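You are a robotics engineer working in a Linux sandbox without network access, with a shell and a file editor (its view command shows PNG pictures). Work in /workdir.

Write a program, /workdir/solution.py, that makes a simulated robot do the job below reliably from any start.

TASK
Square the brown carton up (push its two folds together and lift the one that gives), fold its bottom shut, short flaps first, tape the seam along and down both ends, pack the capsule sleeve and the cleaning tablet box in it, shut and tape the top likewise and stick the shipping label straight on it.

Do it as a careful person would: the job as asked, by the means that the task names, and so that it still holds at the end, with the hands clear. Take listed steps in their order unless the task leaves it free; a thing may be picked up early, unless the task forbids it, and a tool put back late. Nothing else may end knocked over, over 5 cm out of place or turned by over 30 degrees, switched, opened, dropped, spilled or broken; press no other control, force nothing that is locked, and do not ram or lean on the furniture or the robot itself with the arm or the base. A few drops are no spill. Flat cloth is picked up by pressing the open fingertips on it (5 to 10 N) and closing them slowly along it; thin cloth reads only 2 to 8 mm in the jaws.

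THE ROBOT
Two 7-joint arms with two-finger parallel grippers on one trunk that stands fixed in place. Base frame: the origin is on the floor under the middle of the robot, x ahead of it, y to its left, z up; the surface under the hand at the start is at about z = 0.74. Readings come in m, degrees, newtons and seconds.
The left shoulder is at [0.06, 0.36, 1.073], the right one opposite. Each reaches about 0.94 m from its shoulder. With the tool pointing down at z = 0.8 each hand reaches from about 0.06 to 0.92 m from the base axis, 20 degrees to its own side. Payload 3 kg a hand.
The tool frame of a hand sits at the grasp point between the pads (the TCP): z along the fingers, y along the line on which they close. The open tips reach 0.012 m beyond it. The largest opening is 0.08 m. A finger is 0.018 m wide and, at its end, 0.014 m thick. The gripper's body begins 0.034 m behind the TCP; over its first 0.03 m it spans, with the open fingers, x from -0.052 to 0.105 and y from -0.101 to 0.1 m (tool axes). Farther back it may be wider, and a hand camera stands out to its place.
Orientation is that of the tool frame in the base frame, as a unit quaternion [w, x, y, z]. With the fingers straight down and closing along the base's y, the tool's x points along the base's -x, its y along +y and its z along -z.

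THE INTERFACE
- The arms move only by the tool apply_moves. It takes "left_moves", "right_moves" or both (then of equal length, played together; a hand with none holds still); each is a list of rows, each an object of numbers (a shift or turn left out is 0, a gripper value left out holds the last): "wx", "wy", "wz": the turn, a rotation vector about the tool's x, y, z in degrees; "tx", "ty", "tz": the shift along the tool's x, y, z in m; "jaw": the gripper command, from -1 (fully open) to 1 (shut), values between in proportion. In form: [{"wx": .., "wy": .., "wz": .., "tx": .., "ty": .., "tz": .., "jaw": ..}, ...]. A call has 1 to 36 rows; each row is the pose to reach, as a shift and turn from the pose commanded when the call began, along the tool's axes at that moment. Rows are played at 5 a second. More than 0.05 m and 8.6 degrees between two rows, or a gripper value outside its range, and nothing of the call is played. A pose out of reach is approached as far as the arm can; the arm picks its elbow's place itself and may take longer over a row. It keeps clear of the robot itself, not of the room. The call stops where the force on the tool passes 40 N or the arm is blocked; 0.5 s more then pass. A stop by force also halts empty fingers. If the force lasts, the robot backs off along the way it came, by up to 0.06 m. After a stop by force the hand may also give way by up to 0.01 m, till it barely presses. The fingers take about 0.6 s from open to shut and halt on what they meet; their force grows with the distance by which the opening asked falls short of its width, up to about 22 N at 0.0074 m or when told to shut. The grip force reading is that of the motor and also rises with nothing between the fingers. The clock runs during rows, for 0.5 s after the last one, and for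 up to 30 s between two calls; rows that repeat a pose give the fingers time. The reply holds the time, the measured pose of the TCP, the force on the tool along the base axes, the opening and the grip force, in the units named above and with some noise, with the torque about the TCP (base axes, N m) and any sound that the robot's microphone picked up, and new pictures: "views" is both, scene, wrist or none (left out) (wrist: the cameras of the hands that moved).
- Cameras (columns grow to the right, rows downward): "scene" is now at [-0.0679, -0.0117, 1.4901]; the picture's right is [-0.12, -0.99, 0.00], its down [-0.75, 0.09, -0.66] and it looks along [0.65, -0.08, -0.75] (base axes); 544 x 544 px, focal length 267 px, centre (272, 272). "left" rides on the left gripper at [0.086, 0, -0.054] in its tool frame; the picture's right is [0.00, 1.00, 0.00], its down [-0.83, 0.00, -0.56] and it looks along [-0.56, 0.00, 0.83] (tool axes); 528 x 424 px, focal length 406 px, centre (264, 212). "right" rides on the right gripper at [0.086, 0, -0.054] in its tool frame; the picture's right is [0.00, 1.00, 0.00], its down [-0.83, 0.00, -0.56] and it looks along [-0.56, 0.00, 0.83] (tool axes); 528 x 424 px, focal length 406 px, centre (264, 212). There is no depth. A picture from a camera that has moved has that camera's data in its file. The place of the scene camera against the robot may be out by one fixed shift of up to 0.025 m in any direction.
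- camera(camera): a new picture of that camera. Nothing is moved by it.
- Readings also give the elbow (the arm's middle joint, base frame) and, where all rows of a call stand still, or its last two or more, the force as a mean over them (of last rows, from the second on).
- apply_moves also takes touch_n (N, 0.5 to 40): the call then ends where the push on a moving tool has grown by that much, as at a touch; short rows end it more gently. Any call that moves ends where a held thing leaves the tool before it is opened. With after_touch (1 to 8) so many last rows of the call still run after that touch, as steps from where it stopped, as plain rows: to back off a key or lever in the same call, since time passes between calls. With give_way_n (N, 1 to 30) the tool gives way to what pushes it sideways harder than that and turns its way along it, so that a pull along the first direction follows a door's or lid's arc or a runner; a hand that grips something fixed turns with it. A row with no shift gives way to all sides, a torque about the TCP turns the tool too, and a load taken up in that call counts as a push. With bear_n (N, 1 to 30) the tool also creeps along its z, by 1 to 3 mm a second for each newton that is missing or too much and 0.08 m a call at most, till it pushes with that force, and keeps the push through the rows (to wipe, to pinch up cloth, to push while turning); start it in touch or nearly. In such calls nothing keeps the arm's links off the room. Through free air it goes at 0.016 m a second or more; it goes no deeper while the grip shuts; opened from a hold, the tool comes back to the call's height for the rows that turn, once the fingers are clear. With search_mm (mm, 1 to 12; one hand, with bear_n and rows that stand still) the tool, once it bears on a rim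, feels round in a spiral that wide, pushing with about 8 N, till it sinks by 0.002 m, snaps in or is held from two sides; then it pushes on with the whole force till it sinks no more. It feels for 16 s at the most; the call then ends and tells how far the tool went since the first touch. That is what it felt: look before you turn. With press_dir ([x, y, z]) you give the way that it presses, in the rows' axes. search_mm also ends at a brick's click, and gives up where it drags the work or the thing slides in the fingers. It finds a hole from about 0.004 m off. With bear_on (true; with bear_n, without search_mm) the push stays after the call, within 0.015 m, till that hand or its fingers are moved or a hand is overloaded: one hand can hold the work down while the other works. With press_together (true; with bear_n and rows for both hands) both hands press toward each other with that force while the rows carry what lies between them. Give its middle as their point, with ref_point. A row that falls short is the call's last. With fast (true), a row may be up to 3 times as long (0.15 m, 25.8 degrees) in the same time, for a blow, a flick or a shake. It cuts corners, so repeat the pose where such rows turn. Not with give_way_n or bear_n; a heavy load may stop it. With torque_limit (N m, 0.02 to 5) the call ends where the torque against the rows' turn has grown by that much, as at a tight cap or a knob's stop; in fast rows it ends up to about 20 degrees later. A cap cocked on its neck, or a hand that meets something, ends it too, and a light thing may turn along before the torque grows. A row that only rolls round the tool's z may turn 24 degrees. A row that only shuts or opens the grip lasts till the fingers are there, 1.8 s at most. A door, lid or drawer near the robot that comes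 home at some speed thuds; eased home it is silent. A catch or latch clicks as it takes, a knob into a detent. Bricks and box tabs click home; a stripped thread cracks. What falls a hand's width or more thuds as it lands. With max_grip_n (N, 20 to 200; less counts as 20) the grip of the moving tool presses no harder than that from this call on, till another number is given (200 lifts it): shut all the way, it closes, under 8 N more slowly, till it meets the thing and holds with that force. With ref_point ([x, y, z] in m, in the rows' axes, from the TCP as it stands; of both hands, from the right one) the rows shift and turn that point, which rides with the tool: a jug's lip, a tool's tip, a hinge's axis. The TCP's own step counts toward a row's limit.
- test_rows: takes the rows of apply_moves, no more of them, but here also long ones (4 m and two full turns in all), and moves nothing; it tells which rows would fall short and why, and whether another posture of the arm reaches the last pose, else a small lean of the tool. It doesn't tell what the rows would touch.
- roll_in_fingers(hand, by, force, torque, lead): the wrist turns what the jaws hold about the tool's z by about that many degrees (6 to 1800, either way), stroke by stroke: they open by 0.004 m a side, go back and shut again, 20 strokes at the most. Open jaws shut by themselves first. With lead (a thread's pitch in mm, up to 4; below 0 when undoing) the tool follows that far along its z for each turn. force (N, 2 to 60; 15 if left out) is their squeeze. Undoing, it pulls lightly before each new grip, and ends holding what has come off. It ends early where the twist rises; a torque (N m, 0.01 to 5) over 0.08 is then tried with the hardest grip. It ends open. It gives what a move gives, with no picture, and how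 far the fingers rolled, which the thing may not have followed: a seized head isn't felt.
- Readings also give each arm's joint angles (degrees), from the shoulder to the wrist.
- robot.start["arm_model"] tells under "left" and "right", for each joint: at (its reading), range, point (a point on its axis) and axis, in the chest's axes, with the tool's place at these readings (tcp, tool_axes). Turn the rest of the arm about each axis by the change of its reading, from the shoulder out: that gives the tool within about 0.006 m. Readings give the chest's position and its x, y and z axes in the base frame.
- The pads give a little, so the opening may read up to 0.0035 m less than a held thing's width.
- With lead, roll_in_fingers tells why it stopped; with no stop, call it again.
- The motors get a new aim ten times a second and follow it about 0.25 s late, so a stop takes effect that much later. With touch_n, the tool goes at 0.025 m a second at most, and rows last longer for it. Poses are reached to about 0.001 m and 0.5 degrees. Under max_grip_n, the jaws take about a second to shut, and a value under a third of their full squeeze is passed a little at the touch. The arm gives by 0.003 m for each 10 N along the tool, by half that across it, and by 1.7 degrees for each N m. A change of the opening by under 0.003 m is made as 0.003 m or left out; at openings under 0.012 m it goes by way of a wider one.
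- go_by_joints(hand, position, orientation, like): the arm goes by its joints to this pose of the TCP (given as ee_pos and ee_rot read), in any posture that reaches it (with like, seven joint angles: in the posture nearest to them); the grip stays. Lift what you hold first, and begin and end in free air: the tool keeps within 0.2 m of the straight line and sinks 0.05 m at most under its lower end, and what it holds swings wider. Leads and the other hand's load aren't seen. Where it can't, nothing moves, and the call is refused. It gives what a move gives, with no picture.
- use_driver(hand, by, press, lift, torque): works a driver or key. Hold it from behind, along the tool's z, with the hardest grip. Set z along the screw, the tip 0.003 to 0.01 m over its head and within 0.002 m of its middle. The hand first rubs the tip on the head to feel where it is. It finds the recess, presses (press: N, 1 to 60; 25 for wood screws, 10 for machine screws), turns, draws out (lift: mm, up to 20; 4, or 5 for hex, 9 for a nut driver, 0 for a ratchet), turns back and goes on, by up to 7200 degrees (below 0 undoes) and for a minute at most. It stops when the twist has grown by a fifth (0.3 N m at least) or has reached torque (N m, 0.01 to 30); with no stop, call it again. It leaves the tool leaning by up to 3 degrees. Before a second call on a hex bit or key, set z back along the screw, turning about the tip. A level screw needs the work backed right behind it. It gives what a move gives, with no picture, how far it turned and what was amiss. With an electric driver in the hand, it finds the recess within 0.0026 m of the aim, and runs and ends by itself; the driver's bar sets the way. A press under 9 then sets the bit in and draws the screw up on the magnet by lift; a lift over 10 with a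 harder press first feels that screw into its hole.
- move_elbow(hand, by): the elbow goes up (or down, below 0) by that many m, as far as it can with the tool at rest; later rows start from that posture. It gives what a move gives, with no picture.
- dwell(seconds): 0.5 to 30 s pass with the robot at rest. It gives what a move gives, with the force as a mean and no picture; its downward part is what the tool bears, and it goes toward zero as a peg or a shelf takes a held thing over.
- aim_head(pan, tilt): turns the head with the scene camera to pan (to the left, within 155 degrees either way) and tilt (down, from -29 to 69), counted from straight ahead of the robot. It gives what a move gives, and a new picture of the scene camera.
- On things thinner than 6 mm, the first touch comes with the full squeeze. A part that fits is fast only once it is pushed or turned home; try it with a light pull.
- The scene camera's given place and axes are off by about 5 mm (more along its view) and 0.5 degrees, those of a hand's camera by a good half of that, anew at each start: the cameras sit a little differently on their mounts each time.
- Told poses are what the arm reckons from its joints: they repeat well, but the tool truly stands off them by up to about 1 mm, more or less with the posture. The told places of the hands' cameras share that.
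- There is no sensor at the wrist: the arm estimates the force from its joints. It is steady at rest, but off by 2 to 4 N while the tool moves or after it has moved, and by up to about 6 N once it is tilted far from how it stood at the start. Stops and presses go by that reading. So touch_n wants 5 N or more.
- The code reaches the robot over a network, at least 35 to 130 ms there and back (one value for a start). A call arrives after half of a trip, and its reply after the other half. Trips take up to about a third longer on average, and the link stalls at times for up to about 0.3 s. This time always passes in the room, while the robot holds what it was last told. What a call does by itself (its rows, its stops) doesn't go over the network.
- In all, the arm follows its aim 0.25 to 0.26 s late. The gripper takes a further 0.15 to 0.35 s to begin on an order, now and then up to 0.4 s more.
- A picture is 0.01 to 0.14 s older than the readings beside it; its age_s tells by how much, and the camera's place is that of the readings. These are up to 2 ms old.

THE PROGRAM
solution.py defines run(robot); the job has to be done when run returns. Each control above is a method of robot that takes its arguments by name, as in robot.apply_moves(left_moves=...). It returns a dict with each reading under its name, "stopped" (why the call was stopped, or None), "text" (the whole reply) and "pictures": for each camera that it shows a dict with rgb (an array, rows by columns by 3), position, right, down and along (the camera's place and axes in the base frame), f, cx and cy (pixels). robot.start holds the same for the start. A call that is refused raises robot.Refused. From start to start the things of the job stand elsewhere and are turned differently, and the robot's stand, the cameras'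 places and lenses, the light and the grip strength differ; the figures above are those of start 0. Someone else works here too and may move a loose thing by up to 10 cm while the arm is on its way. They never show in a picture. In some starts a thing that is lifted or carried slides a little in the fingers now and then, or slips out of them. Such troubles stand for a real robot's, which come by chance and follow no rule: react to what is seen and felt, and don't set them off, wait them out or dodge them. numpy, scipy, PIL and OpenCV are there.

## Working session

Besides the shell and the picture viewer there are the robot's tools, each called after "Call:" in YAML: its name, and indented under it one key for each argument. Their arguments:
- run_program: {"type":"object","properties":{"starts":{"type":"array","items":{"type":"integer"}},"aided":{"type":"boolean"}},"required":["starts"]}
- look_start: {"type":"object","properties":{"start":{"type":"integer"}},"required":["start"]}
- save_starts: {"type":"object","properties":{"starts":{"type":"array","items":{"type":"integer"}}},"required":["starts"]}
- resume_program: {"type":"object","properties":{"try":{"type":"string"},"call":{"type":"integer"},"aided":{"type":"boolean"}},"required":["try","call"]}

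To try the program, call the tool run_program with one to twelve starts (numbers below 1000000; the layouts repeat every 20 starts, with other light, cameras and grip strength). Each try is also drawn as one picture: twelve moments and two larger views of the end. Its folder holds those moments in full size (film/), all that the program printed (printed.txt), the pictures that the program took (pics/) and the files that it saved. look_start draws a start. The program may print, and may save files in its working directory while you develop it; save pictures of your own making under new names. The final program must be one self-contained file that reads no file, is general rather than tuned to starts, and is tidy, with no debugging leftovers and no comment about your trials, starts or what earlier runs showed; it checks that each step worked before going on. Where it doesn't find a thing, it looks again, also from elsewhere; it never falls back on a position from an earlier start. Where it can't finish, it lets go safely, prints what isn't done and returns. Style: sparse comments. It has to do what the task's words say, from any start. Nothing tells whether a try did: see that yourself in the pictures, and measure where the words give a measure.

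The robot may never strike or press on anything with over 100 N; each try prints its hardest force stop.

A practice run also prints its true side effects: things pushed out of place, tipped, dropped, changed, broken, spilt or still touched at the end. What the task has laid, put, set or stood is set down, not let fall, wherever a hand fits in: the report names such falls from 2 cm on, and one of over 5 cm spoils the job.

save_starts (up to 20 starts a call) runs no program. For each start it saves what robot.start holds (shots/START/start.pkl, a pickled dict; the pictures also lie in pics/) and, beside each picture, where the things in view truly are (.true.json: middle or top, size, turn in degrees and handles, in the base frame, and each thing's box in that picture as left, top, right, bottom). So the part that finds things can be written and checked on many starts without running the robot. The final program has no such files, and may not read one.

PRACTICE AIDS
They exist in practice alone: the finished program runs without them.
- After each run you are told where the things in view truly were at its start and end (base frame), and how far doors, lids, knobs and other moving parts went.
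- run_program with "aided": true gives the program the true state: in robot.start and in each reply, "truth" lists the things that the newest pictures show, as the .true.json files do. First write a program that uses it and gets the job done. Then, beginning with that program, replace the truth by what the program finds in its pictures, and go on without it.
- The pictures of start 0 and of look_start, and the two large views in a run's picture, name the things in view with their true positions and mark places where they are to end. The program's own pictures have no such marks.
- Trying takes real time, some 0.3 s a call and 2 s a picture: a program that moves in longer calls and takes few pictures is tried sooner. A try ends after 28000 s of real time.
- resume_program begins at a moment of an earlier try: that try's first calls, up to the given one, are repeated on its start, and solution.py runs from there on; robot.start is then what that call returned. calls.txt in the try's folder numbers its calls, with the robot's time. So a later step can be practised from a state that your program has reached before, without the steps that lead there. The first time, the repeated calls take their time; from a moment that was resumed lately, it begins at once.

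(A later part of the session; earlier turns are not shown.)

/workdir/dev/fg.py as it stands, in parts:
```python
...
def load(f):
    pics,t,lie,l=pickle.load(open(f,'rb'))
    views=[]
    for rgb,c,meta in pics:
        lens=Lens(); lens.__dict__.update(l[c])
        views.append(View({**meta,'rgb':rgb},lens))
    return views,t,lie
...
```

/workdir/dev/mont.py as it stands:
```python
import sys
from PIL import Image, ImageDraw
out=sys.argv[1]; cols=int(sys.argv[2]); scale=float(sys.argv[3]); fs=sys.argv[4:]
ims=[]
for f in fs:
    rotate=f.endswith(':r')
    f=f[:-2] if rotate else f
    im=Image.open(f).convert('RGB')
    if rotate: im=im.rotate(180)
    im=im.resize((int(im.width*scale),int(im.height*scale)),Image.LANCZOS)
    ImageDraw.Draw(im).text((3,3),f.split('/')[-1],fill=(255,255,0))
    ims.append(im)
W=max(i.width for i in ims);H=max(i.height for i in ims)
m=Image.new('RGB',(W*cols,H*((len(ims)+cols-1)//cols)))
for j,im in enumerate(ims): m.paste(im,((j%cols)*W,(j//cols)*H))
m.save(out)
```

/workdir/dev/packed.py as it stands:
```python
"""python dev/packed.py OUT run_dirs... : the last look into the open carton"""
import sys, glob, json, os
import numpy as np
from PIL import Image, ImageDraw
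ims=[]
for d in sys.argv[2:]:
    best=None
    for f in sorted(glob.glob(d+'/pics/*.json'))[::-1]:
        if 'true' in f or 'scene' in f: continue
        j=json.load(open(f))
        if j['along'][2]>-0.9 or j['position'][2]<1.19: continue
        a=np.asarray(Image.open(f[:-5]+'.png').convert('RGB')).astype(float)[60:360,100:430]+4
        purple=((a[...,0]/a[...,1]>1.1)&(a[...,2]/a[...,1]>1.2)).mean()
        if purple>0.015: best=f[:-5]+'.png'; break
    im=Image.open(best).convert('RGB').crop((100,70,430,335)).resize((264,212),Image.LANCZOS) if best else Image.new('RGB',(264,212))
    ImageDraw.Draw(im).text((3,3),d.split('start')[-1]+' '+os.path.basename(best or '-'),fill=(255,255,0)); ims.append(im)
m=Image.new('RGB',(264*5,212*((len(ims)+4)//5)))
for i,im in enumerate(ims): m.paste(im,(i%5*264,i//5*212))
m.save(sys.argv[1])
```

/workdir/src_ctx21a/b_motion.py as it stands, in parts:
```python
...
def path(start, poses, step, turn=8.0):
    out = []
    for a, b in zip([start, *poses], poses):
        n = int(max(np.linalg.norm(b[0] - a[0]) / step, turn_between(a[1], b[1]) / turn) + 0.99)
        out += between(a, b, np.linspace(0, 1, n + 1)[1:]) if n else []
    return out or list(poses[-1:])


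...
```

Call:
run_program:
  starts: [11010,11011,11012,11013,11014,11015,11016,11017,11018,11019]

```text
start 11010: the program ran to its end; ended at 953 s after 371 calls; force stops 0; side effects: capsule sleeve was let fall 2 cm into its place; cleaning tablet box was let fall 3 cm into its place; picture: runs/175_start11010/film.png
truly, at the start (base frame, m): capsule sleeve middle [0.54, 0.107, 0.76], turned -180.0 degrees; brown carton inside top [0.4, -0.05, 0.813], turned -90.0 degrees; cleaning tablet box middle [0.628, -0.133, 0.757], turned -94.0 degrees; shipping label middle [0.595, 0.21, 0.815], turned -90.0 degrees; label feeder middle [0.621, 0.21, 0.777], turned -90.0 degrees; brown carton back top flap middle [0.531, -0.19, 0.751], turned to 0.0 degrees (shut 90.0, open 0.0); long dark post middle [0.615, 0.405, 0.832], turned -90.0 degrees; red tape gun middle [0.509, -0.426, 0.769], turned 10.0 degrees; leaflet middle [0.819, -0.12, 0.873], turned -90.0 degrees; brown carton back wall middle [0.445, -0.19, 0.751], turned to 178.0 degrees (shut 90.0, open 0.0); long dark post middle [0.615, 0.455, 0.832], turned -90.0 degrees; brown carton front top flap middle [0.531, -0.05, 0.742], turned to 0.0 degrees (shut 90.0, open 0.0); brass thumb nut middle [0.535, 0.41, 0.75], turned -90.0 degrees; brown carton left top flap middle [0.527, -0.02, 0.748], turned to 0.0 degrees (shut 90.0, open 0.0); brown carton back bottom flap middle [0.359, -0.19, 0.751], turned to 0.0 degrees (shut 90.0, open 0.0); short pale post middle [0.615, 0.505, 0.818], turned -90.0 degrees
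truly, at the end (base frame, m): brown carton middle [0.487, -0.077, 0.792], turned -89.0 degrees; shipping label middle [0.444, -0.075, 0.845], turned 1.0 degrees; long dark post middle [0.615, 0.405, 0.832], turned -90.0 degrees; red tape gun middle [0.511, -0.426, 0.769], turned 10.0 degrees; long dark post middle [0.615, 0.455, 0.832], turned -90.0 degrees; folded orange t-shirt middle [0.522, -0.635, 0.791], turned -90.0 degrees; brass thumb nut middle [0.535, 0.41, 0.75], turned -90.0 degrees; pale shelf middle [0.42, 0.52, 0.745], turned -90.0 degrees; brass thumb nut middle [0.535, 0.465, 0.75], turned -90.0 degrees; folded orange t-shirt middle [0.522, -0.64, 0.771], turned -89.0 degrees; short pale post middle [0.615, 0.505, 0.818], turned -90.0 degrees; folded orange t-shirt middle [0.521, -0.634, 0.75], turned -91.0 degrees; brown carton right top flap middle [0.416, -0.144, 0.839], turned to 90.0 degrees (shut 90.0, open 0.0); brown carton right wall middle [0.416, -0.18, 0.792], turned to 89.8 degrees (shut 90.0, open 0.0); short pale post middle [0.615, 0.555, 0.818], turned -90.0 degrees; label feeder middle [0.621, 0.21, 0.777], turned -90.0 degrees
truly, parts that move: brown carton back top flap turns from 90 (shut) to 0 (open) degrees: 0 at the start, -111.9 to 90.3 on the way, 90.2 at the end; brown carton back wall turns from 90 (shut) to 0 (open) degrees: 178 at the start, 47.5 to 178 on the way, 90.2 at the end; brown carton front top flap turns from 90 (shut) to 0 (open) degrees: 0 at the start, -111.4 to 90.4 on the way, 90.3 at the end; brown carton left top flap turns from 90 (shut) to 0 (open) degrees: 0 at the start, 0 to 135.3 on the way, 90 at the end; brown carton back bottom flap turns from 90 (shut) to 0 (open) degrees: 0 at the start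, 0 to 90.4 on the way, 90 at the end; brown carton right wall turns from 90 (shut) to 0 (open) degrees: 2 at the start, 2 to 89.9 on the way, 89.8 at the end; brown carton left wall turns from 90 (shut) to 0 (open) degrees: 2 at the start, 2 to 132.5 on the way, 89.8 at the end; brown carton right bottom flap turns from 90 (shut) to 0 (open) degrees: -0 at the start, -0 to 149.7 on the way, 89.7 at the end
The job is done.

start 11011: the program ran to its end; ended at 1250 s after 523 calls; force stops 0; side effects: cleaning tablet box was let fall 2 cm into its place; picture: runs/175_start11011/film.png
truly, at the start (base frame, m): capsule sleeve middle [0.482, 0.165, 0.76], turned -106.0 degrees; brown carton inside top [0.4, -0.1, 0.813], turned -90.0 degrees; cleaning tablet box middle [0.633, -0.168, 0.757], turned 64.0 degrees; shipping label middle [0.595, 0.16, 0.815], turned -90.0 degrees; label feeder middle [0.621, 0.16, 0.777], turned -90.0 degrees; long dark post middle [0.615, 0.355, 0.832], turned -90.0 degrees; long dark post middle [0.615, 0.405, 0.832], turned -90.0 degrees; brown carton back top flap middle [0.531, -0.24, 0.751], turned to 0.0 degrees (shut 90.0, open 0.0); red tape gun middle [0.509, -0.476, 0.769], turned 10.0 degrees; brown carton back wall middle [0.445, -0.24, 0.751], turned to 178.0 degrees (shut 90.0, open 0.0); brass thumb nut middle [0.535, 0.36, 0.75], turned -90.0 degrees; leaflet middle [0.819, -0.17, 0.873], turned -90.0 degrees; short pale post middle [0.615, 0.455, 0.818], turned -90.0 degrees; brown carton back bottom flap middle [0.359, -0.24, 0.751], turned to 0.0 degrees (shut 90.0, open 0.0); brown carton left top flap middle [0.527, -0.07, 0.748], turned to 0.0 degrees (shut 90.0, open 0.0); brass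 thumb nut middle [0.535, 0.415, 0.75], turned -90.0 degrees
truly, at the end (base frame, m): brown carton middle [0.487, -0.116, 0.792], turned -88.0 degrees; shipping label middle [0.443, -0.111, 0.845], turned 3.0 degrees; long dark post middle [0.615, 0.355, 0.832], turned -90.0 degrees; red tape gun middle [0.511, -0.478, 0.769], turned 10.0 degrees; long dark post middle [0.615, 0.405, 0.832], turned -90.0 degrees; pale shelf middle [0.42, 0.47, 0.745], turned -90.0 degrees; brass thumb nut middle [0.535, 0.36, 0.75], turned -90.0 degrees; brass thumb nut middle [0.535, 0.415, 0.75], turned -90.0 degrees; brown carton right top flap middle [0.417, -0.184, 0.839], turned to 90.0 degrees (shut 90.0, open 0.0); short pale post middle [0.615, 0.455, 0.818], turned -90.0 degrees; brown carton right wall middle [0.418, -0.22, 0.792], turned to 89.8 degrees (shut 90.0, open 0.0); short pale post middle [0.615, 0.505, 0.818], turned -90.0 degrees; folded orange t-shirt middle [0.521, -0.685, 0.791], turned -90.0 degrees; post rack middle [0.615, 0.43, 0.758], turned -90.0 degrees; folded orange t-shirt middle [0.522, -0.69, 0.771], turned -89.0 degrees; small carafe middle [0.445, 0.615, 0.774], turned -90.0 degrees
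truly, parts that move: brown carton back top flap turns from 90 (shut) to 0 (open) degrees: 0 at the start, -111.1 to 90.3 on the way, 90.3 at the end; brown carton back wall turns from 90 (shut) to 0 (open) degrees: 178 at the start, 48 to 178 on the way, 90.2 at the end; brown carton back bottom flap turns from 90 (shut) to 0 (open) degrees: 0 at the start, -1 to 90.4 on the way, 90 at the end; brown carton left top flap turns from 90 (shut) to 0 (open) degrees: 0 at the start, 0 to 135.6 on the way, 90 at the end; brown carton front top flap turns from 90 (shut) to 0 (open) degrees: 0 at the start, -110.5 to 90.3 on the way, 90.3 at the end; brown carton front bottom flap turns from 90 (shut) to 0 (open) degrees: 0 at the start, -1 to 90.4 on the way, 90 at the end; brown carton left wall turns from 90 (shut) to 0 (open) degrees: 2 at the start, 2 to 132 on the way, 89.8 at the end; brown carton left bottom flap turns from 90 (shut) to 0 (open) degrees: 0 at the start, 0 to 142.5 on the way, 89.7 at the end
Trouble in the step 'fold the bottom's short flaps': the carton seems to have been moved
Trouble in the step 'tape the bottom': the left arm fell short
Trouble in the step 'tape the bottom': the left arm fell short
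Trouble in the step 'tape the bottom': the left arm fell short
Trouble in the step 'tape the bottom': the arm was stopped: stopped in row 4 (right hand): the held thing left the tool; the commanded pose is now the measured one
The job is done.

start 11012: the program ran to its end; ended at 932 s after 366 calls; force stops 0; side effects: cleaning tablet box was let fall 2 cm into its place; picture: runs/175_start11012/film.png
truly, at the start (base frame, m): brown carton middle [0.491, 0.02, 0.742], turned -80.0 degrees; capsule sleeve middle [0.693, -0.049, 0.76], turned -76.0 degrees; brown carton inside top [0.447, 0.012, 0.813], turned -80.0 degrees; cleaning tablet box middle [0.695, -0.27, 0.757], turned 94.0 degrees; shipping label middle [0.661, 0.228, 0.815], turned -123.0 degrees; label feeder middle [0.683, 0.214, 0.777], turned -123.0 degrees; brown carton left top flap middle [0.567, 0.064, 0.748], turned to 0.0 degrees (shut 90.0, open 0.0); brown carton left wall middle [0.486, 0.05, 0.748], turned to 2.0 degrees (shut 90.0, open 0.0); long dark post middle [0.665, 0.405, 0.832], turned -90.0 degrees; brown carton front top flap middle [0.576, 0.035, 0.742], turned to 0.0 degrees (shut 90.0, open 0.0); brown carton left bottom flap middle [0.404, 0.036, 0.748], turned to 0.0 degrees (shut 90.0, open 0.0); brass thumb nut middle [0.585, 0.41, 0.75], turned -90.0 degrees; long dark post middle [0.665, 0.455, 0.832], turned -90.0 degrees; brown carton front bottom flap middle [0.406, 0.005, 0.742], turned to 0.0 degrees (shut 90.0, open 0.0); brown carton back top flap middle [0.6, -0.103, 0.751], turned to 0.0 degrees (shut 90.0, open 0.0); brown carton back wall middle [0.515, -0.118, 0.751], turned to 178.0 degrees (shut 90.0, open 0.0)
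truly, at the end (base frame, m): brown carton middle [0.501, -0.092, 0.792], turned -89.0 degrees; shipping label middle [0.46, -0.1, 0.845], turned -178.0 degrees; pale shelf middle [0.47, 0.52, 0.745], turned -90.0 degrees; long dark post middle [0.665, 0.405, 0.832], turned -90.0 degrees; folded orange t-shirt middle [0.571, -0.635, 0.791], turned -90.0 degrees; brass thumb nut middle [0.585, 0.41, 0.75], turned -90.0 degrees; brown carton right top flap middle [0.43, -0.159, 0.839], turned to 90.0 degrees (shut 90.0, open 0.0); long dark post middle [0.665, 0.455, 0.832], turned -90.0 degrees; brown carton right wall middle [0.43, -0.194, 0.792], turned to 89.8 degrees (shut 90.0, open 0.0); brass thumb nut middle [0.585, 0.465, 0.75], turned -90.0 degrees; folded orange t-shirt middle [0.572, -0.64, 0.771], turned -89.0 degrees; red tape gun middle [0.617, -0.435, 0.769], turned 0.0 degrees; folded orange t-shirt middle [0.57, -0.633, 0.75], turned -91.0 degrees; short pale post middle [0.665, 0.505, 0.818], turned -90.0 degrees; brown carton back top flap middle [0.393, -0.093, 0.843], turned to 90.3 degrees (shut 90.0, open 0.0); short pale post middle [0.665, 0.555, 0.818], turned -90.0 degrees
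truly, parts that move: brown carton left top flap turns from 90 (shut) to 0 (open) degrees: 0 at the start, 0 to 135.7 on the way, 90 at the end; brown carton left wall turns from 90 (shut) to 0 (open) degrees: 2 at the start, 2 to 131.9 on the way, 89.8 at the end; brown carton front top flap turns from 90 (shut) to 0 (open) degrees: 0 at the start, -112.2 to 90.3 on the way, 90.3 at the end; brown carton left bottom flap turns from 90 (shut) to 0 (open) degrees: 0 at the start, 0 to 151.2 on the way, 89.7 at the end; brown carton front bottom flap turns from 90 (shut) to 0 (open) degrees: 0 at the start, 0 to 90.4 on the way, 90 at the end; brown carton back top flap turns from 90 (shut) to 0 (open) degrees: 0 at the start, -111.9 to 90.3 on the way, 90.3 at the end; brown carton back wall turns from 90 (shut) to 0 (open) degrees: 178 at the start, 48.1 to 178 on the way, 90.2 at the end; brown carton back bottom flap turns from 90 (shut) to 0 (open) degrees: 0 at the start, 0 to 90.4 on the way, 90 at the end
The job is done.

start 11013: the program ran to its end; ended at 976 s after 386 calls; force stops 0; side effects: capsule sleeve was let fall 2 cm into its place; cleaning tablet box was let fall 3 cm into its place; picture: runs/175_start11013/film.png
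truly, at the start (base frame, m): capsule sleeve middle [0.613, -0.055, 0.76], turned -119.0 degrees; brown carton inside top [0.347, -0.037, 0.813], turned -100.0 degrees; cleaning tablet box middle [0.622, -0.233, 0.757], turned -96.0 degrees; shipping label middle [0.516, 0.185, 0.815], turned -80.0 degrees; long dark post middle [0.565, 0.355, 0.832], turned -90.0 degrees; long dark post middle [0.565, 0.405, 0.832], turned -90.0 degrees; brown carton back top flap middle [0.451, -0.198, 0.751], turned to 0.0 degrees (shut 90.0, open 0.0); red tape gun middle [0.429, -0.45, 0.769], turned 16.0 degrees; label feeder middle [0.542, 0.19, 0.777], turned -80.0 degrees; short pale post middle [0.565, 0.455, 0.818], turned -90.0 degrees; brown carton back wall middle [0.366, -0.182, 0.751], turned to 178.0 degrees (shut 90.0, open 0.0); leaflet middle [0.802, -0.075, 0.873], turned -85.0 degrees; short pale post middle [0.565, 0.505, 0.818], turned -90.0 degrees; post rack middle [0.565, 0.43, 0.758], turned -90.0 degrees; brown carton left top flap middle [0.478, -0.03, 0.748], turned to 0.0 degrees (shut 90.0, open 0.0); brown carton back bottom flap middle [0.281, -0.167, 0.751], turned to 0.0 degrees (shut 90.0, open 0.0)
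truly, at the end (base frame, m): brown carton middle [0.51, -0.14, 0.792], turned -89.0 degrees; shipping label middle [0.465, -0.14, 0.845], turned 1.0 degrees; long dark post middle [0.565, 0.355, 0.832], turned -90.0 degrees; long dark post middle [0.565, 0.405, 0.832], turned -90.0 degrees; red tape gun middle [0.43, -0.45, 0.769], turned 17.0 degrees; short pale post middle [0.565, 0.455, 0.818], turned -90.0 degrees; pale shelf middle [0.37, 0.47, 0.745], turned -90.0 degrees; brown carton right top flap middle [0.439, -0.207, 0.839], turned to 90.0 degrees (shut 90.0, open 0.0); short pale post middle [0.565, 0.505, 0.818], turned -90.0 degrees; brown carton right wall middle [0.44, -0.243, 0.792], turned to 89.8 degrees (shut 90.0, open 0.0); folded orange t-shirt middle [0.471, -0.685, 0.791], turned -90.0 degrees; post rack middle [0.565, 0.43, 0.758], turned -90.0 degrees; label feeder middle [0.542, 0.19, 0.777], turned -80.0 degrees; folded orange t-shirt middle [0.472, -0.69, 0.771], turned -89.0 degrees; brown carton back top flap middle [0.402, -0.142, 0.843], turned to 90.3 degrees (shut 90.0, open 0.0); small carafe middle [0.395, 0.615, 0.774], turned -90.0 degrees
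truly, parts that move: brown carton back top flap turns from 90 (shut) to 0 (open) degrees: 0 at the start, -111.1 to 90.3 on the way, 90.3 at the end; brown carton back wall turns from 90 (shut) to 0 (open) degrees: 178 at the start, 47.5 to 178 on the way, 90.2 at the end; brown carton left top flap turns from 90 (shut) to 0 (open) degrees: 0 at the start, 0 to 134.8 on the way, 90 at the end; brown carton back bottom flap turns from 90 (shut) to 0 (open) degrees: 0 at the start, 0 to 90.4 on the way, 90 at the end; brown carton left bottom flap turns from 90 (shut) to 0 (open) degrees: 0 at the start, 0 to 151.6 on the way, 89.7 at the end; brown carton right top flap turns from 90 (shut) to 0 (open) degrees: -0 at the start, -0.1 to 90 on the way, 90 at the end; brown carton right wall turns from 90 (shut) to 0 (open) degrees: 2 at the start, 2 to 89.8 on the way, 89.8 at the end; brown carton right bottom flap turns from 90 (shut) to 0 (open) degrees: -0 at the start, -0 to 150.2 on the way, 89.7 at the end
The job is done.

start 11014: the program ran to its end; ended at 916 s after 355 calls; force stops 0; side effects: capsule sleeve was let fall 2 cm into its place; cleaning tablet box was let fall 2 cm into its place; picture: runs/175_start11014/film.png
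truly, at the start (base frame, m): capsule sleeve middle [0.65, -0.02, 0.76], turned -87.0 degrees; brown carton inside top [0.4, -0.05, 0.813], turned -90.0 degrees; cleaning tablet box middle [0.61, -0.207, 0.757], turned 77.0 degrees; shipping label middle [0.595, 0.21, 0.815], turned -90.0 degrees; label feeder middle [0.621, 0.21, 0.777], turned -90.0 degrees; long dark post middle [0.615, 0.405, 0.832], turned -90.0 degrees; brown carton back top flap middle [0.531, -0.19, 0.751], turned to 0.0 degrees (shut 90.0, open 0.0); brown carton back wall middle [0.445, -0.19, 0.751], turned to 178.0 degrees (shut 90.0, open 0.0); long dark post middle [0.615, 0.455, 0.832], turned -90.0 degrees; brown carton back bottom flap middle [0.359, -0.19, 0.751], turned to 0.0 degrees (shut 90.0, open 0.0); brown carton left top flap middle [0.527, -0.02, 0.748], turned to 0.0 degrees (shut 90.0, open 0.0); brown carton front top flap middle [0.531, -0.05, 0.742], turned to 0.0 degrees (shut 90.0, open 0.0); brown carton left wall middle [0.445, -0.02, 0.748], turned to 2.0 degrees (shut 90.0, open 0.0); short pale post middle [0.615, 0.505, 0.818], turned -90.0 degrees; brown carton front bottom flap middle [0.359, -0.05, 0.742], turned to 0.0 degrees (shut 90.0, open 0.0); red tape gun middle [0.509, -0.426, 0.769], turned 10.0 degrees
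truly, at the end (base frame, m): brown carton middle [0.495, -0.098, 0.792], turned -93.0 degrees; shipping label middle [0.454, -0.093, 0.845], turned -3.0 degrees; long dark post middle [0.615, 0.405, 0.832], turned -90.0 degrees; red tape gun middle [0.51, -0.424, 0.769], turned 11.0 degrees; long dark post middle [0.615, 0.455, 0.832], turned -90.0 degrees; folded orange t-shirt middle [0.522, -0.635, 0.791], turned -90.0 degrees; pale shelf middle [0.42, 0.52, 0.745], turned -90.0 degrees; folded orange t-shirt middle [0.522, -0.64, 0.771], turned -89.0 degrees; short pale post middle [0.615, 0.505, 0.818], turned -90.0 degrees; brown carton right top flap middle [0.42, -0.16, 0.839], turned to 90.0 degrees (shut 90.0, open 0.0); brown carton right wall middle [0.418, -0.196, 0.792], turned to 89.8 degrees (shut 90.0, open 0.0); folded orange t-shirt middle [0.521, -0.633, 0.75], turned -91.0 degrees; short pale post middle [0.615, 0.555, 0.818], turned -90.0 degrees; label feeder middle [0.621, 0.21, 0.777], turned -90.0 degrees; post rack middle [0.615, 0.48, 0.758], turned -90.0 degrees; brown carton back top flap middle [0.387, -0.092, 0.843], turned to 90.3 degrees (shut 90.0, open 0.0)
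truly, parts that move: brown carton back top flap turns from 90 (shut) to 0 (open) degrees: 0 at the start, -111.7 to 90.4 on the way, 90.3 at the end; brown carton back wall turns from 90 (shut) to 0 (open) degrees: 178 at the start, 47.2 to 178 on the way, 90.2 at the end; brown carton back bottom flap turns from 90 (shut) to 0 (open) degrees: 0 at the start, 0 to 90.4 on the way, 90 at the end; brown carton left top flap turns from 90 (shut) to 0 (open) degrees: 0 at the start, 0 to 135.1 on the way, 90 at the end; brown carton front top flap turns from 90 (shut) to 0 (open) degrees: 0 at the start, -111.3 to 90.3 on the way, 90.3 at the end; brown carton left wall turns from 90 (shut) to 0 (open) degrees: 2 at the start, 2 to 132.8 on the way, 89.8 at the end; brown carton front bottom flap turns from 90 (shut) to 0 (open) degrees: 0 at the start, 0 to 90.4 on the way, 90 at the end; brown carton left bottom flap turns from 90 (shut) to 0 (open) degrees: 0 at the start, 0 to 150.1 on the way, 89.7 at the end
The job is done.

start 11015: the program ran to its end; ended at 1084 s after 447 calls; force stops 0; side effects: none; picture: runs/175_start11015/film.png
truly, at the start (base frame, m): brown carton middle [0.395, -0.089, 0.742], turned -100.0 degrees; capsule sleeve middle [0.592, -0.025, 0.76], turned -98.0 degrees; brown carton inside top [0.351, -0.081, 0.813], turned -100.0 degrees; cleaning tablet box middle [0.608, -0.246, 0.757], turned 132.0 degrees; shipping label middle [0.494, 0.165, 0.815], turned -65.0 degrees; label feeder middle [0.518, 0.176, 0.777], turned -65.0 degrees; brown carton back top flap middle [0.456, -0.242, 0.751], turned to 0.0 degrees (shut 90.0, open 0.0); red tape gun middle [0.436, -0.408, 0.769], turned 2.0 degrees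; brown carton back wall middle [0.37, -0.227, 0.751], turned to 178.0 degrees (shut 90.0, open 0.0); brown carton left top flap middle [0.481, -0.073, 0.748], turned to 0.0 degrees (shut 90.0, open 0.0); brown carton left wall middle [0.4, -0.059, 0.748], turned to 2.0 degrees (shut 90.0, open 0.0); brown carton front top flap middle [0.48, -0.104, 0.742], turned to 0.0 degrees (shut 90.0, open 0.0); brown carton back bottom flap middle [0.285, -0.212, 0.751], turned to 0.0 degrees (shut 90.0, open 0.0); brown carton left bottom flap middle [0.318, -0.045, 0.748], turned to 0.0 degrees (shut 90.0, open 0.0); brown carton front bottom flap middle [0.309, -0.074, 0.742], turned to 0.0 degrees (shut 90.0, open 0.0); leaflet middle [0.79, -0.16, 0.873], turned -87.0 degrees
truly, at the end (base frame, m): brown carton middle [0.485, -0.141, 0.792], turned -92.0 degrees; shipping label middle [0.443, -0.146, 0.845], turned -1.0 degrees; long dark post middle [0.565, 0.405, 0.832], turned -90.0 degrees; red tape gun middle [0.437, -0.407, 0.769], turned 2.0 degrees; long dark post middle [0.565, 0.455, 0.832], turned -90.0 degrees; folded orange t-shirt middle [0.472, -0.635, 0.791], turned -90.0 degrees; brass thumb nut middle [0.485, 0.41, 0.75], turned -90.0 degrees; brown carton right top flap middle [0.411, -0.206, 0.839], turned to 90.0 degrees (shut 90.0, open 0.0); short pale post middle [0.565, 0.505, 0.818], turned -90.0 degrees; brass thumb nut middle [0.485, 0.465, 0.75], turned -90.0 degrees; brown carton right wall middle [0.41, -0.241, 0.792], turned to 89.7 degrees (shut 90.0, open 0.0); folded orange t-shirt middle [0.472, -0.64, 0.771], turned -89.0 degrees; pale shelf middle [0.37, 0.52, 0.745], turned -90.0 degrees; label feeder middle [0.518, 0.176, 0.777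], turned -66.0 degrees; folded orange t-shirt middle [0.471, -0.633, 0.75], turned -91.0 degrees; short pale post middle [0.565, 0.555, 0.818], turned -90.0 degrees
truly, parts that move: brown carton back top flap turns from 90 (shut) to 0 (open) degrees: 0 at the start, -111.4 to 90.3 on the way, 90.3 at the end; brown carton back wall turns from 90 (shut) to 0 (open) degrees: 178 at the start, 47.7 to 178 on the way, 90.3 at the end; brown carton left top flap turns from 90 (shut) to 0 (open) degrees: 0 at the start, 0 to 134.9 on the way, 90 at the end; brown carton left wall turns from 90 (shut) to 0 (open) degrees: 2 at the start, 2 to 132.3 on the way, 89.7 at the end; brown carton front top flap turns from 90 (shut) to 0 (open) degrees: 0 at the start, -111.7 to 90.3 on the way, 90.3 at the end; brown carton back bottom flap turns from 90 (shut) to 0 (open) degrees: 0 at the start, 0 to 90.4 on the way, 90 at the end; brown carton left bottom flap turns from 90 (shut) to 0 (open) degrees: 0 at the start, 0 to 152.1 on the way, 89.7 at the end; brown carton front bottom flap turns from 90 (shut) to 0 (open) degrees: 0 at the start, 0 to 90.4 on the way, 90 at the end
Trouble in the step 'tape the top': the tape didn't take
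The job is done.

start 11016: the program ran to its end; ended at 1183 s after 490 calls; force stops 0; side effects: capsule sleeve was let fall 2 cm into its place; cleaning tablet box was let fall 2 cm into its place; picture: runs/175_start11016/film.png
truly, at the start (base frame, m): brown carton middle [0.503, 0.011, 0.742], turned -110.0 degrees; capsule sleeve middle [0.713, 0.102, 0.76], turned 95.0 degrees; brown carton inside top [0.461, 0.026, 0.813], turned -110.0 degrees; cleaning tablet box middle [0.661, -0.162, 0.757], turned -107.0 degrees; shipping label middle [0.593, 0.273, 0.815], turned -94.0 degrees; label feeder middle [0.619, 0.272, 0.777], turned -94.0 degrees; long dark post middle [0.665, 0.455, 0.832], turned -90.0 degrees; long dark post middle [0.665, 0.505, 0.832], turned -90.0 degrees; red tape gun middle [0.551, -0.324, 0.769], turned -9.0 degrees; brass thumb nut middle [0.585, 0.46, 0.75], turned -90.0 degrees; short pale post middle [0.665, 0.555, 0.818], turned -90.0 degrees; brass thumb nut middle [0.585, 0.515, 0.75], turned -90.0 degrees; brown carton left wall middle [0.513, 0.039, 0.748], turned to 2.0 degrees (shut 90.0, open 0.0); brown carton back top flap middle [0.536, -0.15, 0.751], turned to 0.0 degrees (shut 90.0, open 0.0); brown carton left top flap middle [0.59, 0.011, 0.748], turned to 0.0 degrees (shut 90.0, open 0.0); post rack middle [0.665, 0.53, 0.758], turned -90.0 degrees
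truly, at the end (base frame, m): brown carton middle [0.489, -0.042, 0.792], turned -93.0 degrees; shipping label middle [0.444, -0.037, 0.845], turned -3.0 degrees; folded orange t-shirt middle [0.572, -0.585, 0.791], turned -90.0 degrees; folded orange t-shirt middle [0.572, -0.59, 0.771], turned -89.0 degrees; long dark post middle [0.665, 0.455, 0.832], turned -90.0 degrees; red tape gun middle [0.554, -0.325, 0.769], turned -9.0 degrees; label feeder middle [0.619, 0.272, 0.777], turned -94.0 degrees; folded orange t-shirt middle [0.571, -0.583, 0.75], turned -91.0 degrees; pale shelf middle [0.47, 0.57, 0.745], turned -90.0 degrees; brown carton left top flap middle [0.421, 0.028, 0.839], turned to 89.9 degrees (shut 90.0, open 0.0); brown carton left wall middle [0.423, 0.064, 0.792], turned to 89.8 degrees (shut 90.0, open 0.0); brass thumb nut middle [0.585, 0.515, 0.75], turned -90.0 degrees; brown carton right wall middle [0.411, -0.14, 0.792], turned to 89.8 degrees (shut 90.0, open 0.0); brown carton right top flap middle [0.413, -0.104, 0.839], turned to 89.9 degrees (shut 90.0, open 0.0); short pale post middle [0.665, 0.555, 0.818], turned -90.0 degrees
truly, parts that move: brown carton left wall turns from 90 (shut) to 0 (open) degrees: 2 at the start, 2 to 132.5 on the way, 89.8 at the end; brown carton back top flap turns from 90 (shut) to 0 (open) degrees: 0 at the start, -111.8 to 90.2 on the way, 90.2 at the end; brown carton left top flap turns from 90 (shut) to 0 (open) degrees: 0 at the start, 0 to 135.7 on the way, 89.9 at the end; brown carton left bottom flap turns from 90 (shut) to 0 (open) degrees: 0 at the start, 0 to 149.9 on the way, 89.7 at the end; brown carton front bottom flap turns from 90 (shut) to 0 (open) degrees: 0 at the start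, 0 to 90.4 on the way, 90 at the end; brown carton back wall turns from 90 (shut) to 0 (open) degrees: 178 at the start, 47.5 to 178 on the way, 90.2 at the end; brown carton back bottom flap turns from 90 (shut) to 0 (open) degrees: 0 at the start, 0 to 90.4 on the way, 90 at the end; brown carton right top flap turns from 90 (shut) to 0 (open) degrees: -0 at the start, -0 to 89.9 on the way, 89.9 at the end
Trouble in the step 'tape the top': the arm was stopped: stopped in row 7 (right hand): the held thing left the tool; the commanded pose is now the measured one
Trouble in the step 'tape the top': the arm was stopped: stopped in row 4 (right hand): the held thing left the tool; the commanded pose is now the measured one
The job is done.

start 11017: the program ran to its end; ended at 956 s after 374 calls; force stops 0; side effects: none; picture: runs/175_start11017/film.png
truly, at the start (base frame, m): capsule sleeve middle [0.513, 0.145, 0.76], turned -5.0 degrees; brown carton inside top [0.38, -0.058, 0.813], turned -89.0 degrees; cleaning tablet box middle [0.627, -0.128, 0.757], turned -57.0 degrees; shipping label middle [0.696, 0.254, 0.815], turned -62.0 degrees; brown carton back top flap middle [0.514, -0.195, 0.751], turned to 0.0 degrees (shut 90.0, open 0.0); brown carton back wall middle [0.428, -0.197, 0.751], turned to 178.0 degrees (shut 90.0, open 0.0); red tape gun middle [0.583, -0.387, 0.769], turned -3.0 degrees; brown carton front top flap middle [0.511, -0.055, 0.742], turned to 0.0 degrees (shut 90.0, open 0.0); label feeder middle [0.719, 0.267, 0.777], turned -62.0 degrees; long dark post middle [0.615, 0.455, 0.832], turned -90.0 degrees; brown carton left top flap middle [0.506, -0.025, 0.748], turned to 0.0 degrees (shut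 90.0, open 0.0); leaflet middle [0.807, -0.064, 0.873], turned -95.0 degrees; brown carton back bottom flap middle [0.341, -0.199, 0.751], turned to 0.0 degrees (shut 90.0, open 0.0); brown carton left wall middle [0.424, -0.027, 0.748], turned to 2.0 degrees (shut 90.0, open 0.0); long dark post middle [0.615, 0.505, 0.832], turned -90.0 degrees; brown carton front bottom flap middle [0.338, -0.059, 0.742], turned to 0.0 degrees (shut 90.0, open 0.0)
truly, at the end (base frame, m): brown carton middle [0.507, -0.095, 0.792], turned -91.0 degrees; shipping label middle [0.464, -0.101, 0.845], turned 179.0 degrees; folded orange t-shirt middle [0.522, -0.585, 0.791], turned -90.0 degrees; long dark post middle [0.615, 0.455, 0.832], turned -90.0 degrees; folded orange t-shirt middle [0.522, -0.59, 0.771], turned -89.0 degrees; long dark post middle [0.615, 0.505, 0.832], turned -90.0 degrees; brass thumb nut middle [0.535, 0.46, 0.75], turned -90.0 degrees; folded orange t-shirt middle [0.521, -0.583, 0.75], turned -91.0 degrees; brown carton right top flap middle [0.434, -0.16, 0.839], turned to 90.0 degrees (shut 90.0, open 0.0); red tape gun middle [0.585, -0.386, 0.769], turned -3.0 degrees; brown carton right wall middle [0.433, -0.196, 0.792], turned to 89.8 degrees (shut 90.0, open 0.0); brass thumb nut middle [0.535, 0.515, 0.75], turned -90.0 degrees; pale shelf middle [0.42, 0.57, 0.745], turned -90.0 degrees; short pale post middle [0.615, 0.555, 0.818], turned -90.0 degrees; post rack middle [0.615, 0.53, 0.758], turned -90.0 degrees; short pale post middle [0.615, 0.605, 0.818], turned -90.0 degrees
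truly, parts that move: brown carton back top flap turns from 90 (shut) to 0 (open) degrees: 0 at the start, -112 to 90.3 on the way, 90.3 at the end; brown carton back wall turns from 90 (shut) to 0 (open) degrees: 178 at the start, 47.6 to 178 on the way, 90.2 at the end; brown carton front top flap turns from 90 (shut) to 0 (open) degrees: 0 at the start, -111.5 to 90.3 on the way, 90.3 at the end; brown carton left top flap turns from 90 (shut) to 0 (open) degrees: 0 at the start, 0 to 135.9 on the way, 90 at the end; brown carton back bottom flap turns from 90 (shut) to 0 (open) degrees: 0 at the start, 0 to 90.4 on the way, 90 at the end; brown carton left wall turns from 90 (shut) to 0 (open) degrees: 2 at the start, 2 to 132.4 on the way, 89.8 at the end; brown carton front bottom flap turns from 90 (shut) to 0 (open) degrees: 0 at the start, 0 to 90.4 on the way, 90 at the end; brown carton left bottom flap turns from 90 (shut) to 0 (open) degrees: 0 at the start, 0 to 149.7 on the way, 89.7 at the end
The job is done.

start 11018: the program ran to its end; ended at 949 s after 380 calls; force stops 0; side effects: capsule sleeve was let fall 2 cm into its place; cleaning tablet box was let fall 2 cm into its place; picture: runs/175_start11018/film.png
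truly, at the start (base frame, m): capsule sleeve middle [0.475, 0.128, 0.76], turned 164.0 degrees; brown carton inside top [0.435, -0.134, 0.813], turned -84.0 degrees; cleaning tablet box middle [0.711, -0.261, 0.757], turned 133.0 degrees; shipping label middle [0.664, 0.19, 0.815], turned -90.0 degrees; brown carton back top flap middle [0.581, -0.259, 0.751], turned to 0.0 degrees (shut 90.0, open 0.0); brown carton back wall middle [0.495, -0.268, 0.751], turned to 178.0 degrees (shut 90.0, open 0.0); label feeder middle [0.69, 0.19, 0.777], turned -90.0 degrees; long dark post middle [0.665, 0.355, 0.832], turned -90.0 degrees; red tape gun middle [0.602, -0.477, 0.769], turned -1.0 degrees; brown carton back bottom flap middle [0.409, -0.277, 0.751], turned to 0.0 degrees (shut 90.0, open 0.0); long dark post middle [0.665, 0.405, 0.832], turned -90.0 degrees; brown carton front top flap middle [0.566, -0.119, 0.742], turned to 0.0 degrees (shut 90.0, open 0.0); brown carton left top flap middle [0.558, -0.09, 0.748], turned to 0.0 degrees (shut 90.0, open 0.0); brown carton left wall middle [0.477, -0.099, 0.748], turned to 2.0 degrees (shut 90.0, open 0.0); brass thumb nut middle [0.585, 0.36, 0.75], turned -90.0 degrees; brown carton front bottom flap middle [0.394, -0.138, 0.742], turned to 0.0 degrees (shut 90.0, open 0.0)
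truly, at the end (base frame, m): brown carton middle [0.531, -0.159, 0.792], turned -89.0 degrees; shipping label middle [0.488, -0.154, 0.846], turned 1.0 degrees; brown carton right top flap middle [0.46, -0.227, 0.839], turned to 90.0 degrees (shut 90.0, open 0.0); brown carton right wall middle [0.461, -0.262, 0.792], turned to 89.7 degrees (shut 90.0, open 0.0); pale shelf middle [0.47, 0.47, 0.745], turned -90.0 degrees; long dark post middle [0.665, 0.355, 0.832], turned -90.0 degrees; long dark post middle [0.665, 0.405, 0.832], turned -90.0 degrees; brown carton back top flap middle [0.423, -0.161, 0.843], turned to 90.2 degrees (shut 90.0, open 0.0); brass thumb nut middle [0.585, 0.36, 0.75], turned -90.0 degrees; red tape gun middle [0.605, -0.476, 0.769], turned -1.0 degrees; brown carton front top flap middle [0.496, -0.16, 0.843], turned to 90.3 degrees (shut 90.0, open 0.0); short pale post middle [0.665, 0.455, 0.818], turned -90.0 degrees; folded orange t-shirt middle [0.572, -0.685, 0.791], turned -90.0 degrees; brown carton back wall middle [0.388, -0.162, 0.792], turned to 90.3 degrees (shut 90.0, open 0.0); small carafe middle [0.495, 0.615, 0.774], turned -90.0 degrees; folded orange t-shirt middle [0.572, -0.69, 0.771], turned -89.0 degrees
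truly, parts that move: brown carton back top flap turns from 90 (shut) to 0 (open) degrees: 0 at the start, -111.2 to 90.2 on the way, 90.2 at the end; brown carton back wall turns from 90 (shut) to 0 (open) degrees: 178 at the start, 47.6 to 178 on the way, 90.3 at the end; brown carton back bottom flap turns from 90 (shut) to 0 (open) degrees: 0 at the start, 0 to 90.4 on the way, 90 at the end; brown carton front top flap turns from 90 (shut) to 0 (open) degrees: 0 at the start, -112.1 to 90.3 on the way, 90.3 at the end; brown carton left top flap turns from 90 (shut) to 0 (open) degrees: 0 at the start, 0 to 133.5 on the way, 90 at the end; brown carton left wall turns from 90 (shut) to 0 (open) degrees: 2 at the start, 2 to 132.4 on the way, 89.7 at the end; brown carton front bottom flap turns from 90 (shut) to 0 (open) degrees: 0 at the start, 0 to 90.4 on the way, 90 at the end; brown carton left bottom flap turns from 90 (shut) to 0 (open) degrees: 0 at the start, 0 to 147.4 on the way, 89.7 at the end
The job is done.

start 11019: the program ran to its end; ended at 997 s after 394 calls; force stops 0; side effects: capsule sleeve was let fall 2 cm into its place; picture: runs/175_start11019/film.png
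truly, at the start (base frame, m): brown carton middle [0.487, 0.055, 0.742], turned -67.0 degrees; capsule sleeve middle [0.706, 0.147, 0.76], turned -70.0 degrees; brown carton inside top [0.446, 0.037, 0.813], turned -67.0 degrees; cleaning tablet box middle [0.697, -0.166, 0.757], turned 49.0 degrees; shipping label middle [0.539, 0.261, 0.815], turned -57.0 degrees; label feeder middle [0.561, 0.275, 0.777], turned -57.0 degrees; brown carton back top flap middle [0.622, -0.04, 0.751], turned to 0.0 degrees (shut 90.0, open 0.0); brown carton back wall middle [0.543, -0.074, 0.751], turned to 178.0 degrees (shut 90.0, open 0.0); long dark post middle [0.665, 0.505, 0.832], turned -90.0 degrees; red tape gun middle [0.576, -0.333, 0.769], turned 3.0 degrees; brown carton back bottom flap middle [0.463, -0.108, 0.751], turned to 0.0 degrees (shut 90.0, open 0.0); long dark post middle [0.665, 0.555, 0.832], turned -90.0 degrees; brown carton left top flap middle [0.551, 0.115, 0.748], turned to 0.0 degrees (shut 90.0, open 0.0); brass thumb nut middle [0.585, 0.51, 0.75], turned -90.0 degrees; leaflet middle [0.905, 0.006, 0.873], turned -97.0 degrees; brown carton left wall middle [0.475, 0.082, 0.748], turned to 2.0 degrees (shut 90.0, open 0.0)
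truly, at the end (base frame, m): brown carton middle [0.491, -0.061, 0.792], turned -91.0 degrees; shipping label middle [0.447, -0.06, 0.845], turned -2.0 degrees; folded orange t-shirt middle [0.572, -0.535, 0.791], turned -90.0 degrees; label feeder middle [0.561, 0.275, 0.777], turned -57.0 degrees; folded orange t-shirt middle [0.572, -0.54, 0.771], turned -89.0 degrees; folded orange t-shirt middle [0.571, -0.533, 0.75], turned -91.0 degrees; red tape gun middle [0.578, -0.331, 0.769], turned 3.0 degrees; long dark post middle [0.665, 0.505, 0.832], turned -90.0 degrees; brown carton right top flap middle [0.418, -0.126, 0.839], turned to 90.0 degrees (shut 90.0, open 0.0); brown carton right wall middle [0.417, -0.162, 0.792], turned to 89.8 degrees (shut 90.0, open 0.0); long dark post middle [0.665, 0.555, 0.832], turned -90.0 degrees; brown carton left wall middle [0.421, 0.042, 0.792], turned to 89.8 degrees (shut 90.0, open 0.0); pale shelf middle [0.47, 0.62, 0.745], turned -90.0 degrees; brown carton left top flap middle [0.42, 0.006, 0.839], turned to 90.0 degrees (shut 90.0, open 0.0)
truly, parts that move: brown carton back top flap turns from 90 (shut) to 0 (open) degrees: 0 at the start, -111.4 to 90.3 on the way, 90.3 at the end; brown carton back wall turns from 90 (shut) to 0 (open) degrees: 178 at the start, 47.1 to 178 on the way, 90.2 at the end; brown carton back bottom flap turns from 90 (shut) to 0 (open) degrees: 0 at the start, 0 to 90.4 on the way, 90 at the end; brown carton left top flap turns from 90 (shut) to 0 (open) degrees: 0 at the start, 0 to 134.6 on the way, 90 at the end; brown carton left wall turns from 90 (shut) to 0 (open) degrees: 2 at the start, 2 to 132.9 on the way, 89.8 at the end; brown carton front top flap turns from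 90 (shut) to 0 (open) degrees: 0 at the start, -111.4 to 90.3 on the way, 90.3 at the end; brown carton left bottom flap turns from 90 (shut) to 0 (open) degrees: 0 at the start, 0 to 145.7 on the way, 89.7 at the end; brown carton front bottom flap turns from 90 (shut) to 0 (open) degrees: 0 at the start, 0 to 90.4 on the way, 90 at the end
The job is done.
```

```bash
cd /workdir && cmp solution.py final_v11.py && echo "solution = v11"
ls -d runs/175_*; python dev/ends.py /tmp/e1.png runs/175_start110{10,11,12,13,14}; python dev/ends.py /tmp/e2.png runs/175_start110{15,16,17,18,19}; python dev/packed.py /tmp/p.png runs/175_start110{10,11,12,13,14,15,16,17,18,19}
```

```text
solution = v11
runs/175_start11010
runs/175_start11011
runs/175_start11012
runs/175_start11013
runs/175_start11014
runs/175_start11015
runs/175_start11016
runs/175_start11017
runs/175_start11018
runs/175_start11019
```

View /tmp/e1.png

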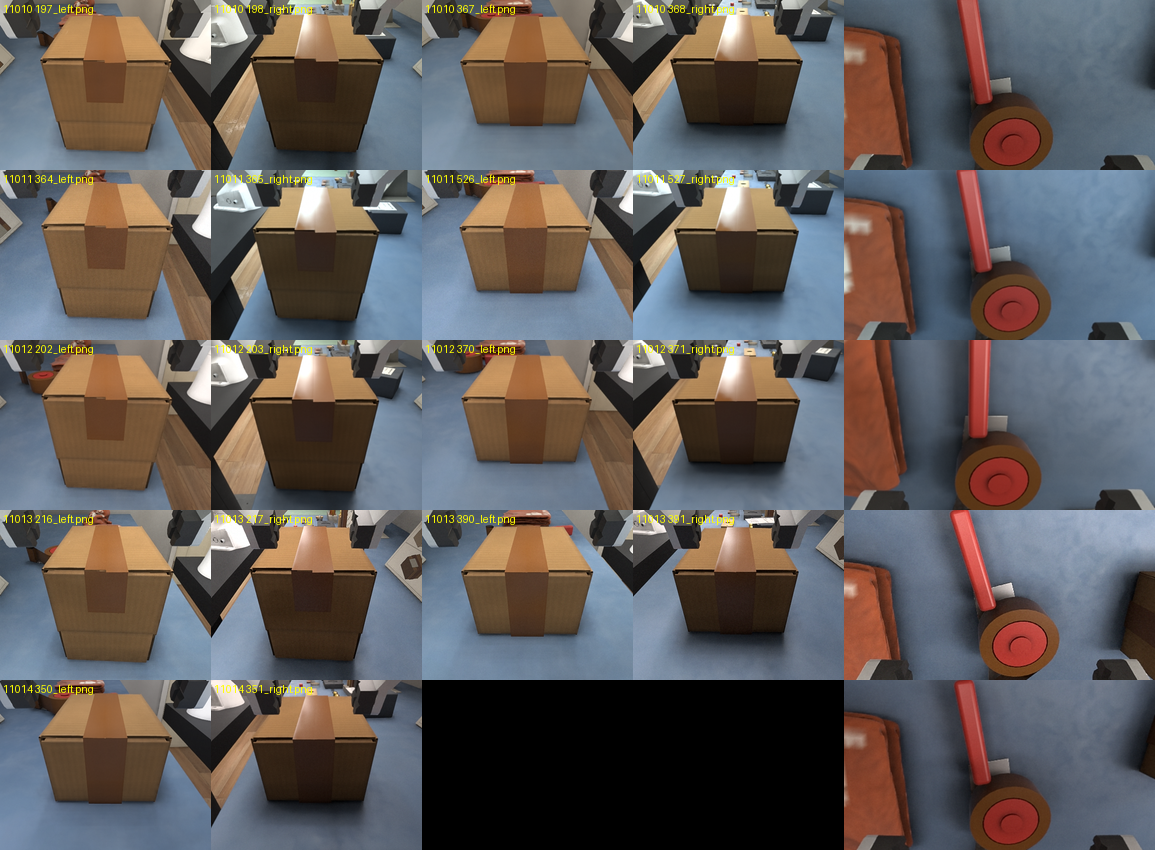

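View /tmp/e2.png

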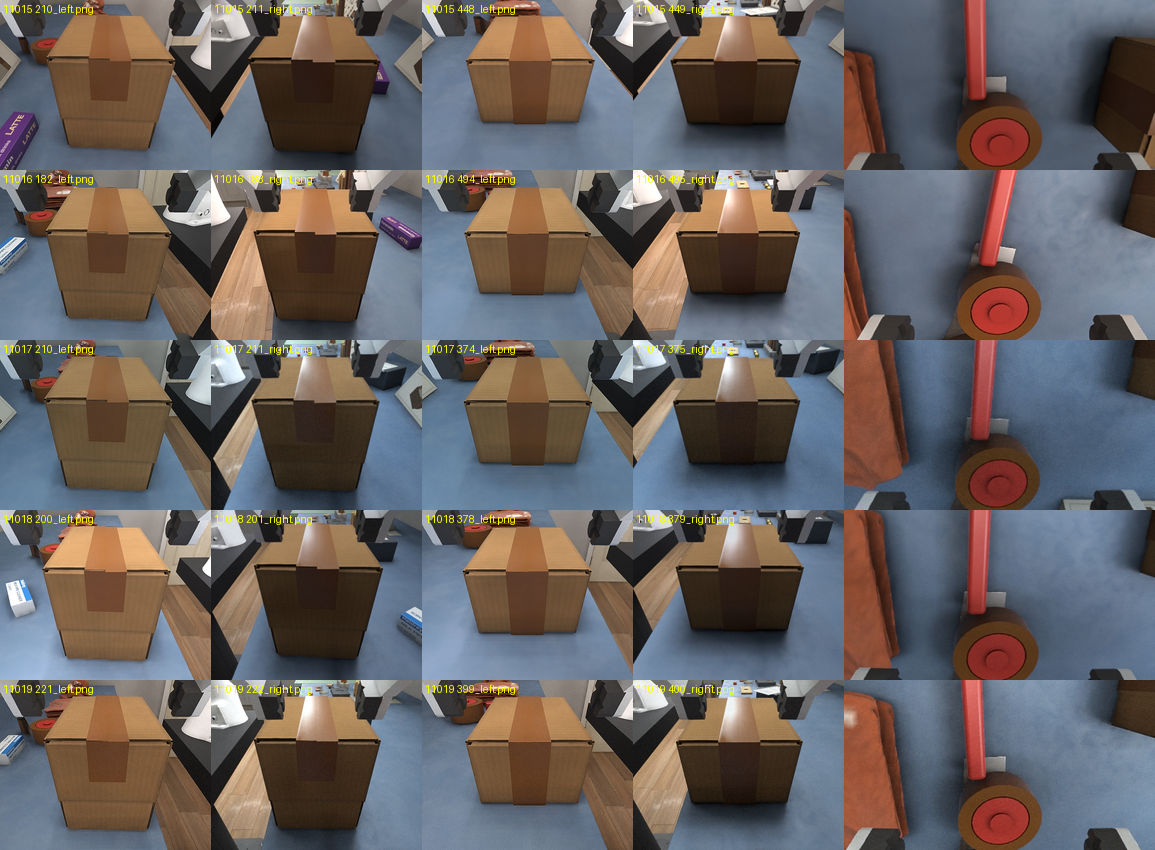

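View /tmp/p.png

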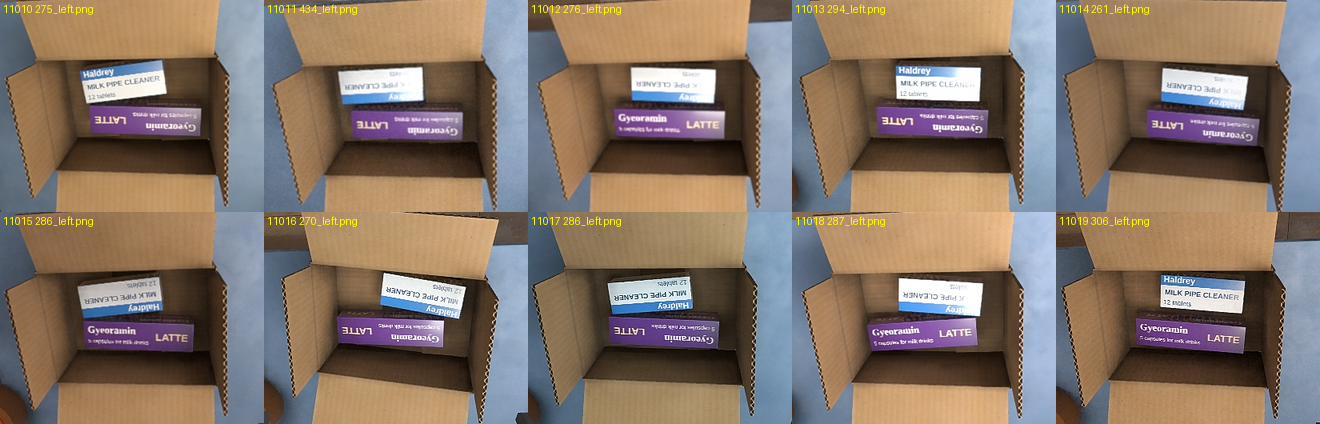

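```bash
cd /workdir && python - <<'E'
import glob,json,os
d='runs/175_start11014'
for f in sorted(glob.glob(d+'/pics/*.json')):
    n=int(os.path.basename(f)[:3])
    if 150<n<200 and 'true' not in f:
        j=json.load(open(f)); print(os.path.basename(f), j['position'], j['along'])
E
python dev/mont.py /tmp/l.png 5 0.45 $(for d in runs/175_start*; do ls $d/pics/*.png | tail -3 | head -1; done)
d=runs/175_start11011; paste <(grep camera $d/calls.txt | cut -d' ' -f1) <(ls $d/pics | grep png | grep -v ^000) | sed -n 8,48p | tr '\n\t' '; '
```

```text
177_left.json [0.2872, -0.0289, 1.2006] [0.3341, -0.1377, -0.9324]
181_left.json [0.4427, 0.1828, 0.9982] [-0.0542, -0.8096, -0.5844]
183_right.json [0.4056, -0.3493, 0.9977] [0.0536, 0.811, -0.5826]
187_left.json [0.3483, 0.0949, 1.0227] [0.3557, -0.4786, -0.8027]
195_left.json [0.2803, -0.0352, 1.173] [0.3412, -0.1381, -0.9297]
30 039_right.png;38 049_left.png;42 054_left.png;64 083_left.png;68 088_left.png;72 093_scene.png;76 098_left.png;78 100_left.png;80 102_left.png;86 109_left.png;94 118_left.png;96 120_left.png;98 123_left.png;103 128_left.png;113 140_left.png;117 145_left.png;124 153_left.png;130 160_left.png;141 172_left.png;146 178_right.png;151 183_left.png;159 192_left.png;164 197_right.png;169 203_left.png;177 211_left.png;182 217_right.png;187 222_left.png;195 231_left.png;200 236_right.png;205 241_left.png;211 248_right.png;225 263_left.png;230 268_right.png;234 272_right.png;238 276_right.png;242 281_right.png;249 289_right.png;251 291_right.png;255 295_right.png;259 299_right.png;264 305_left.png;
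```

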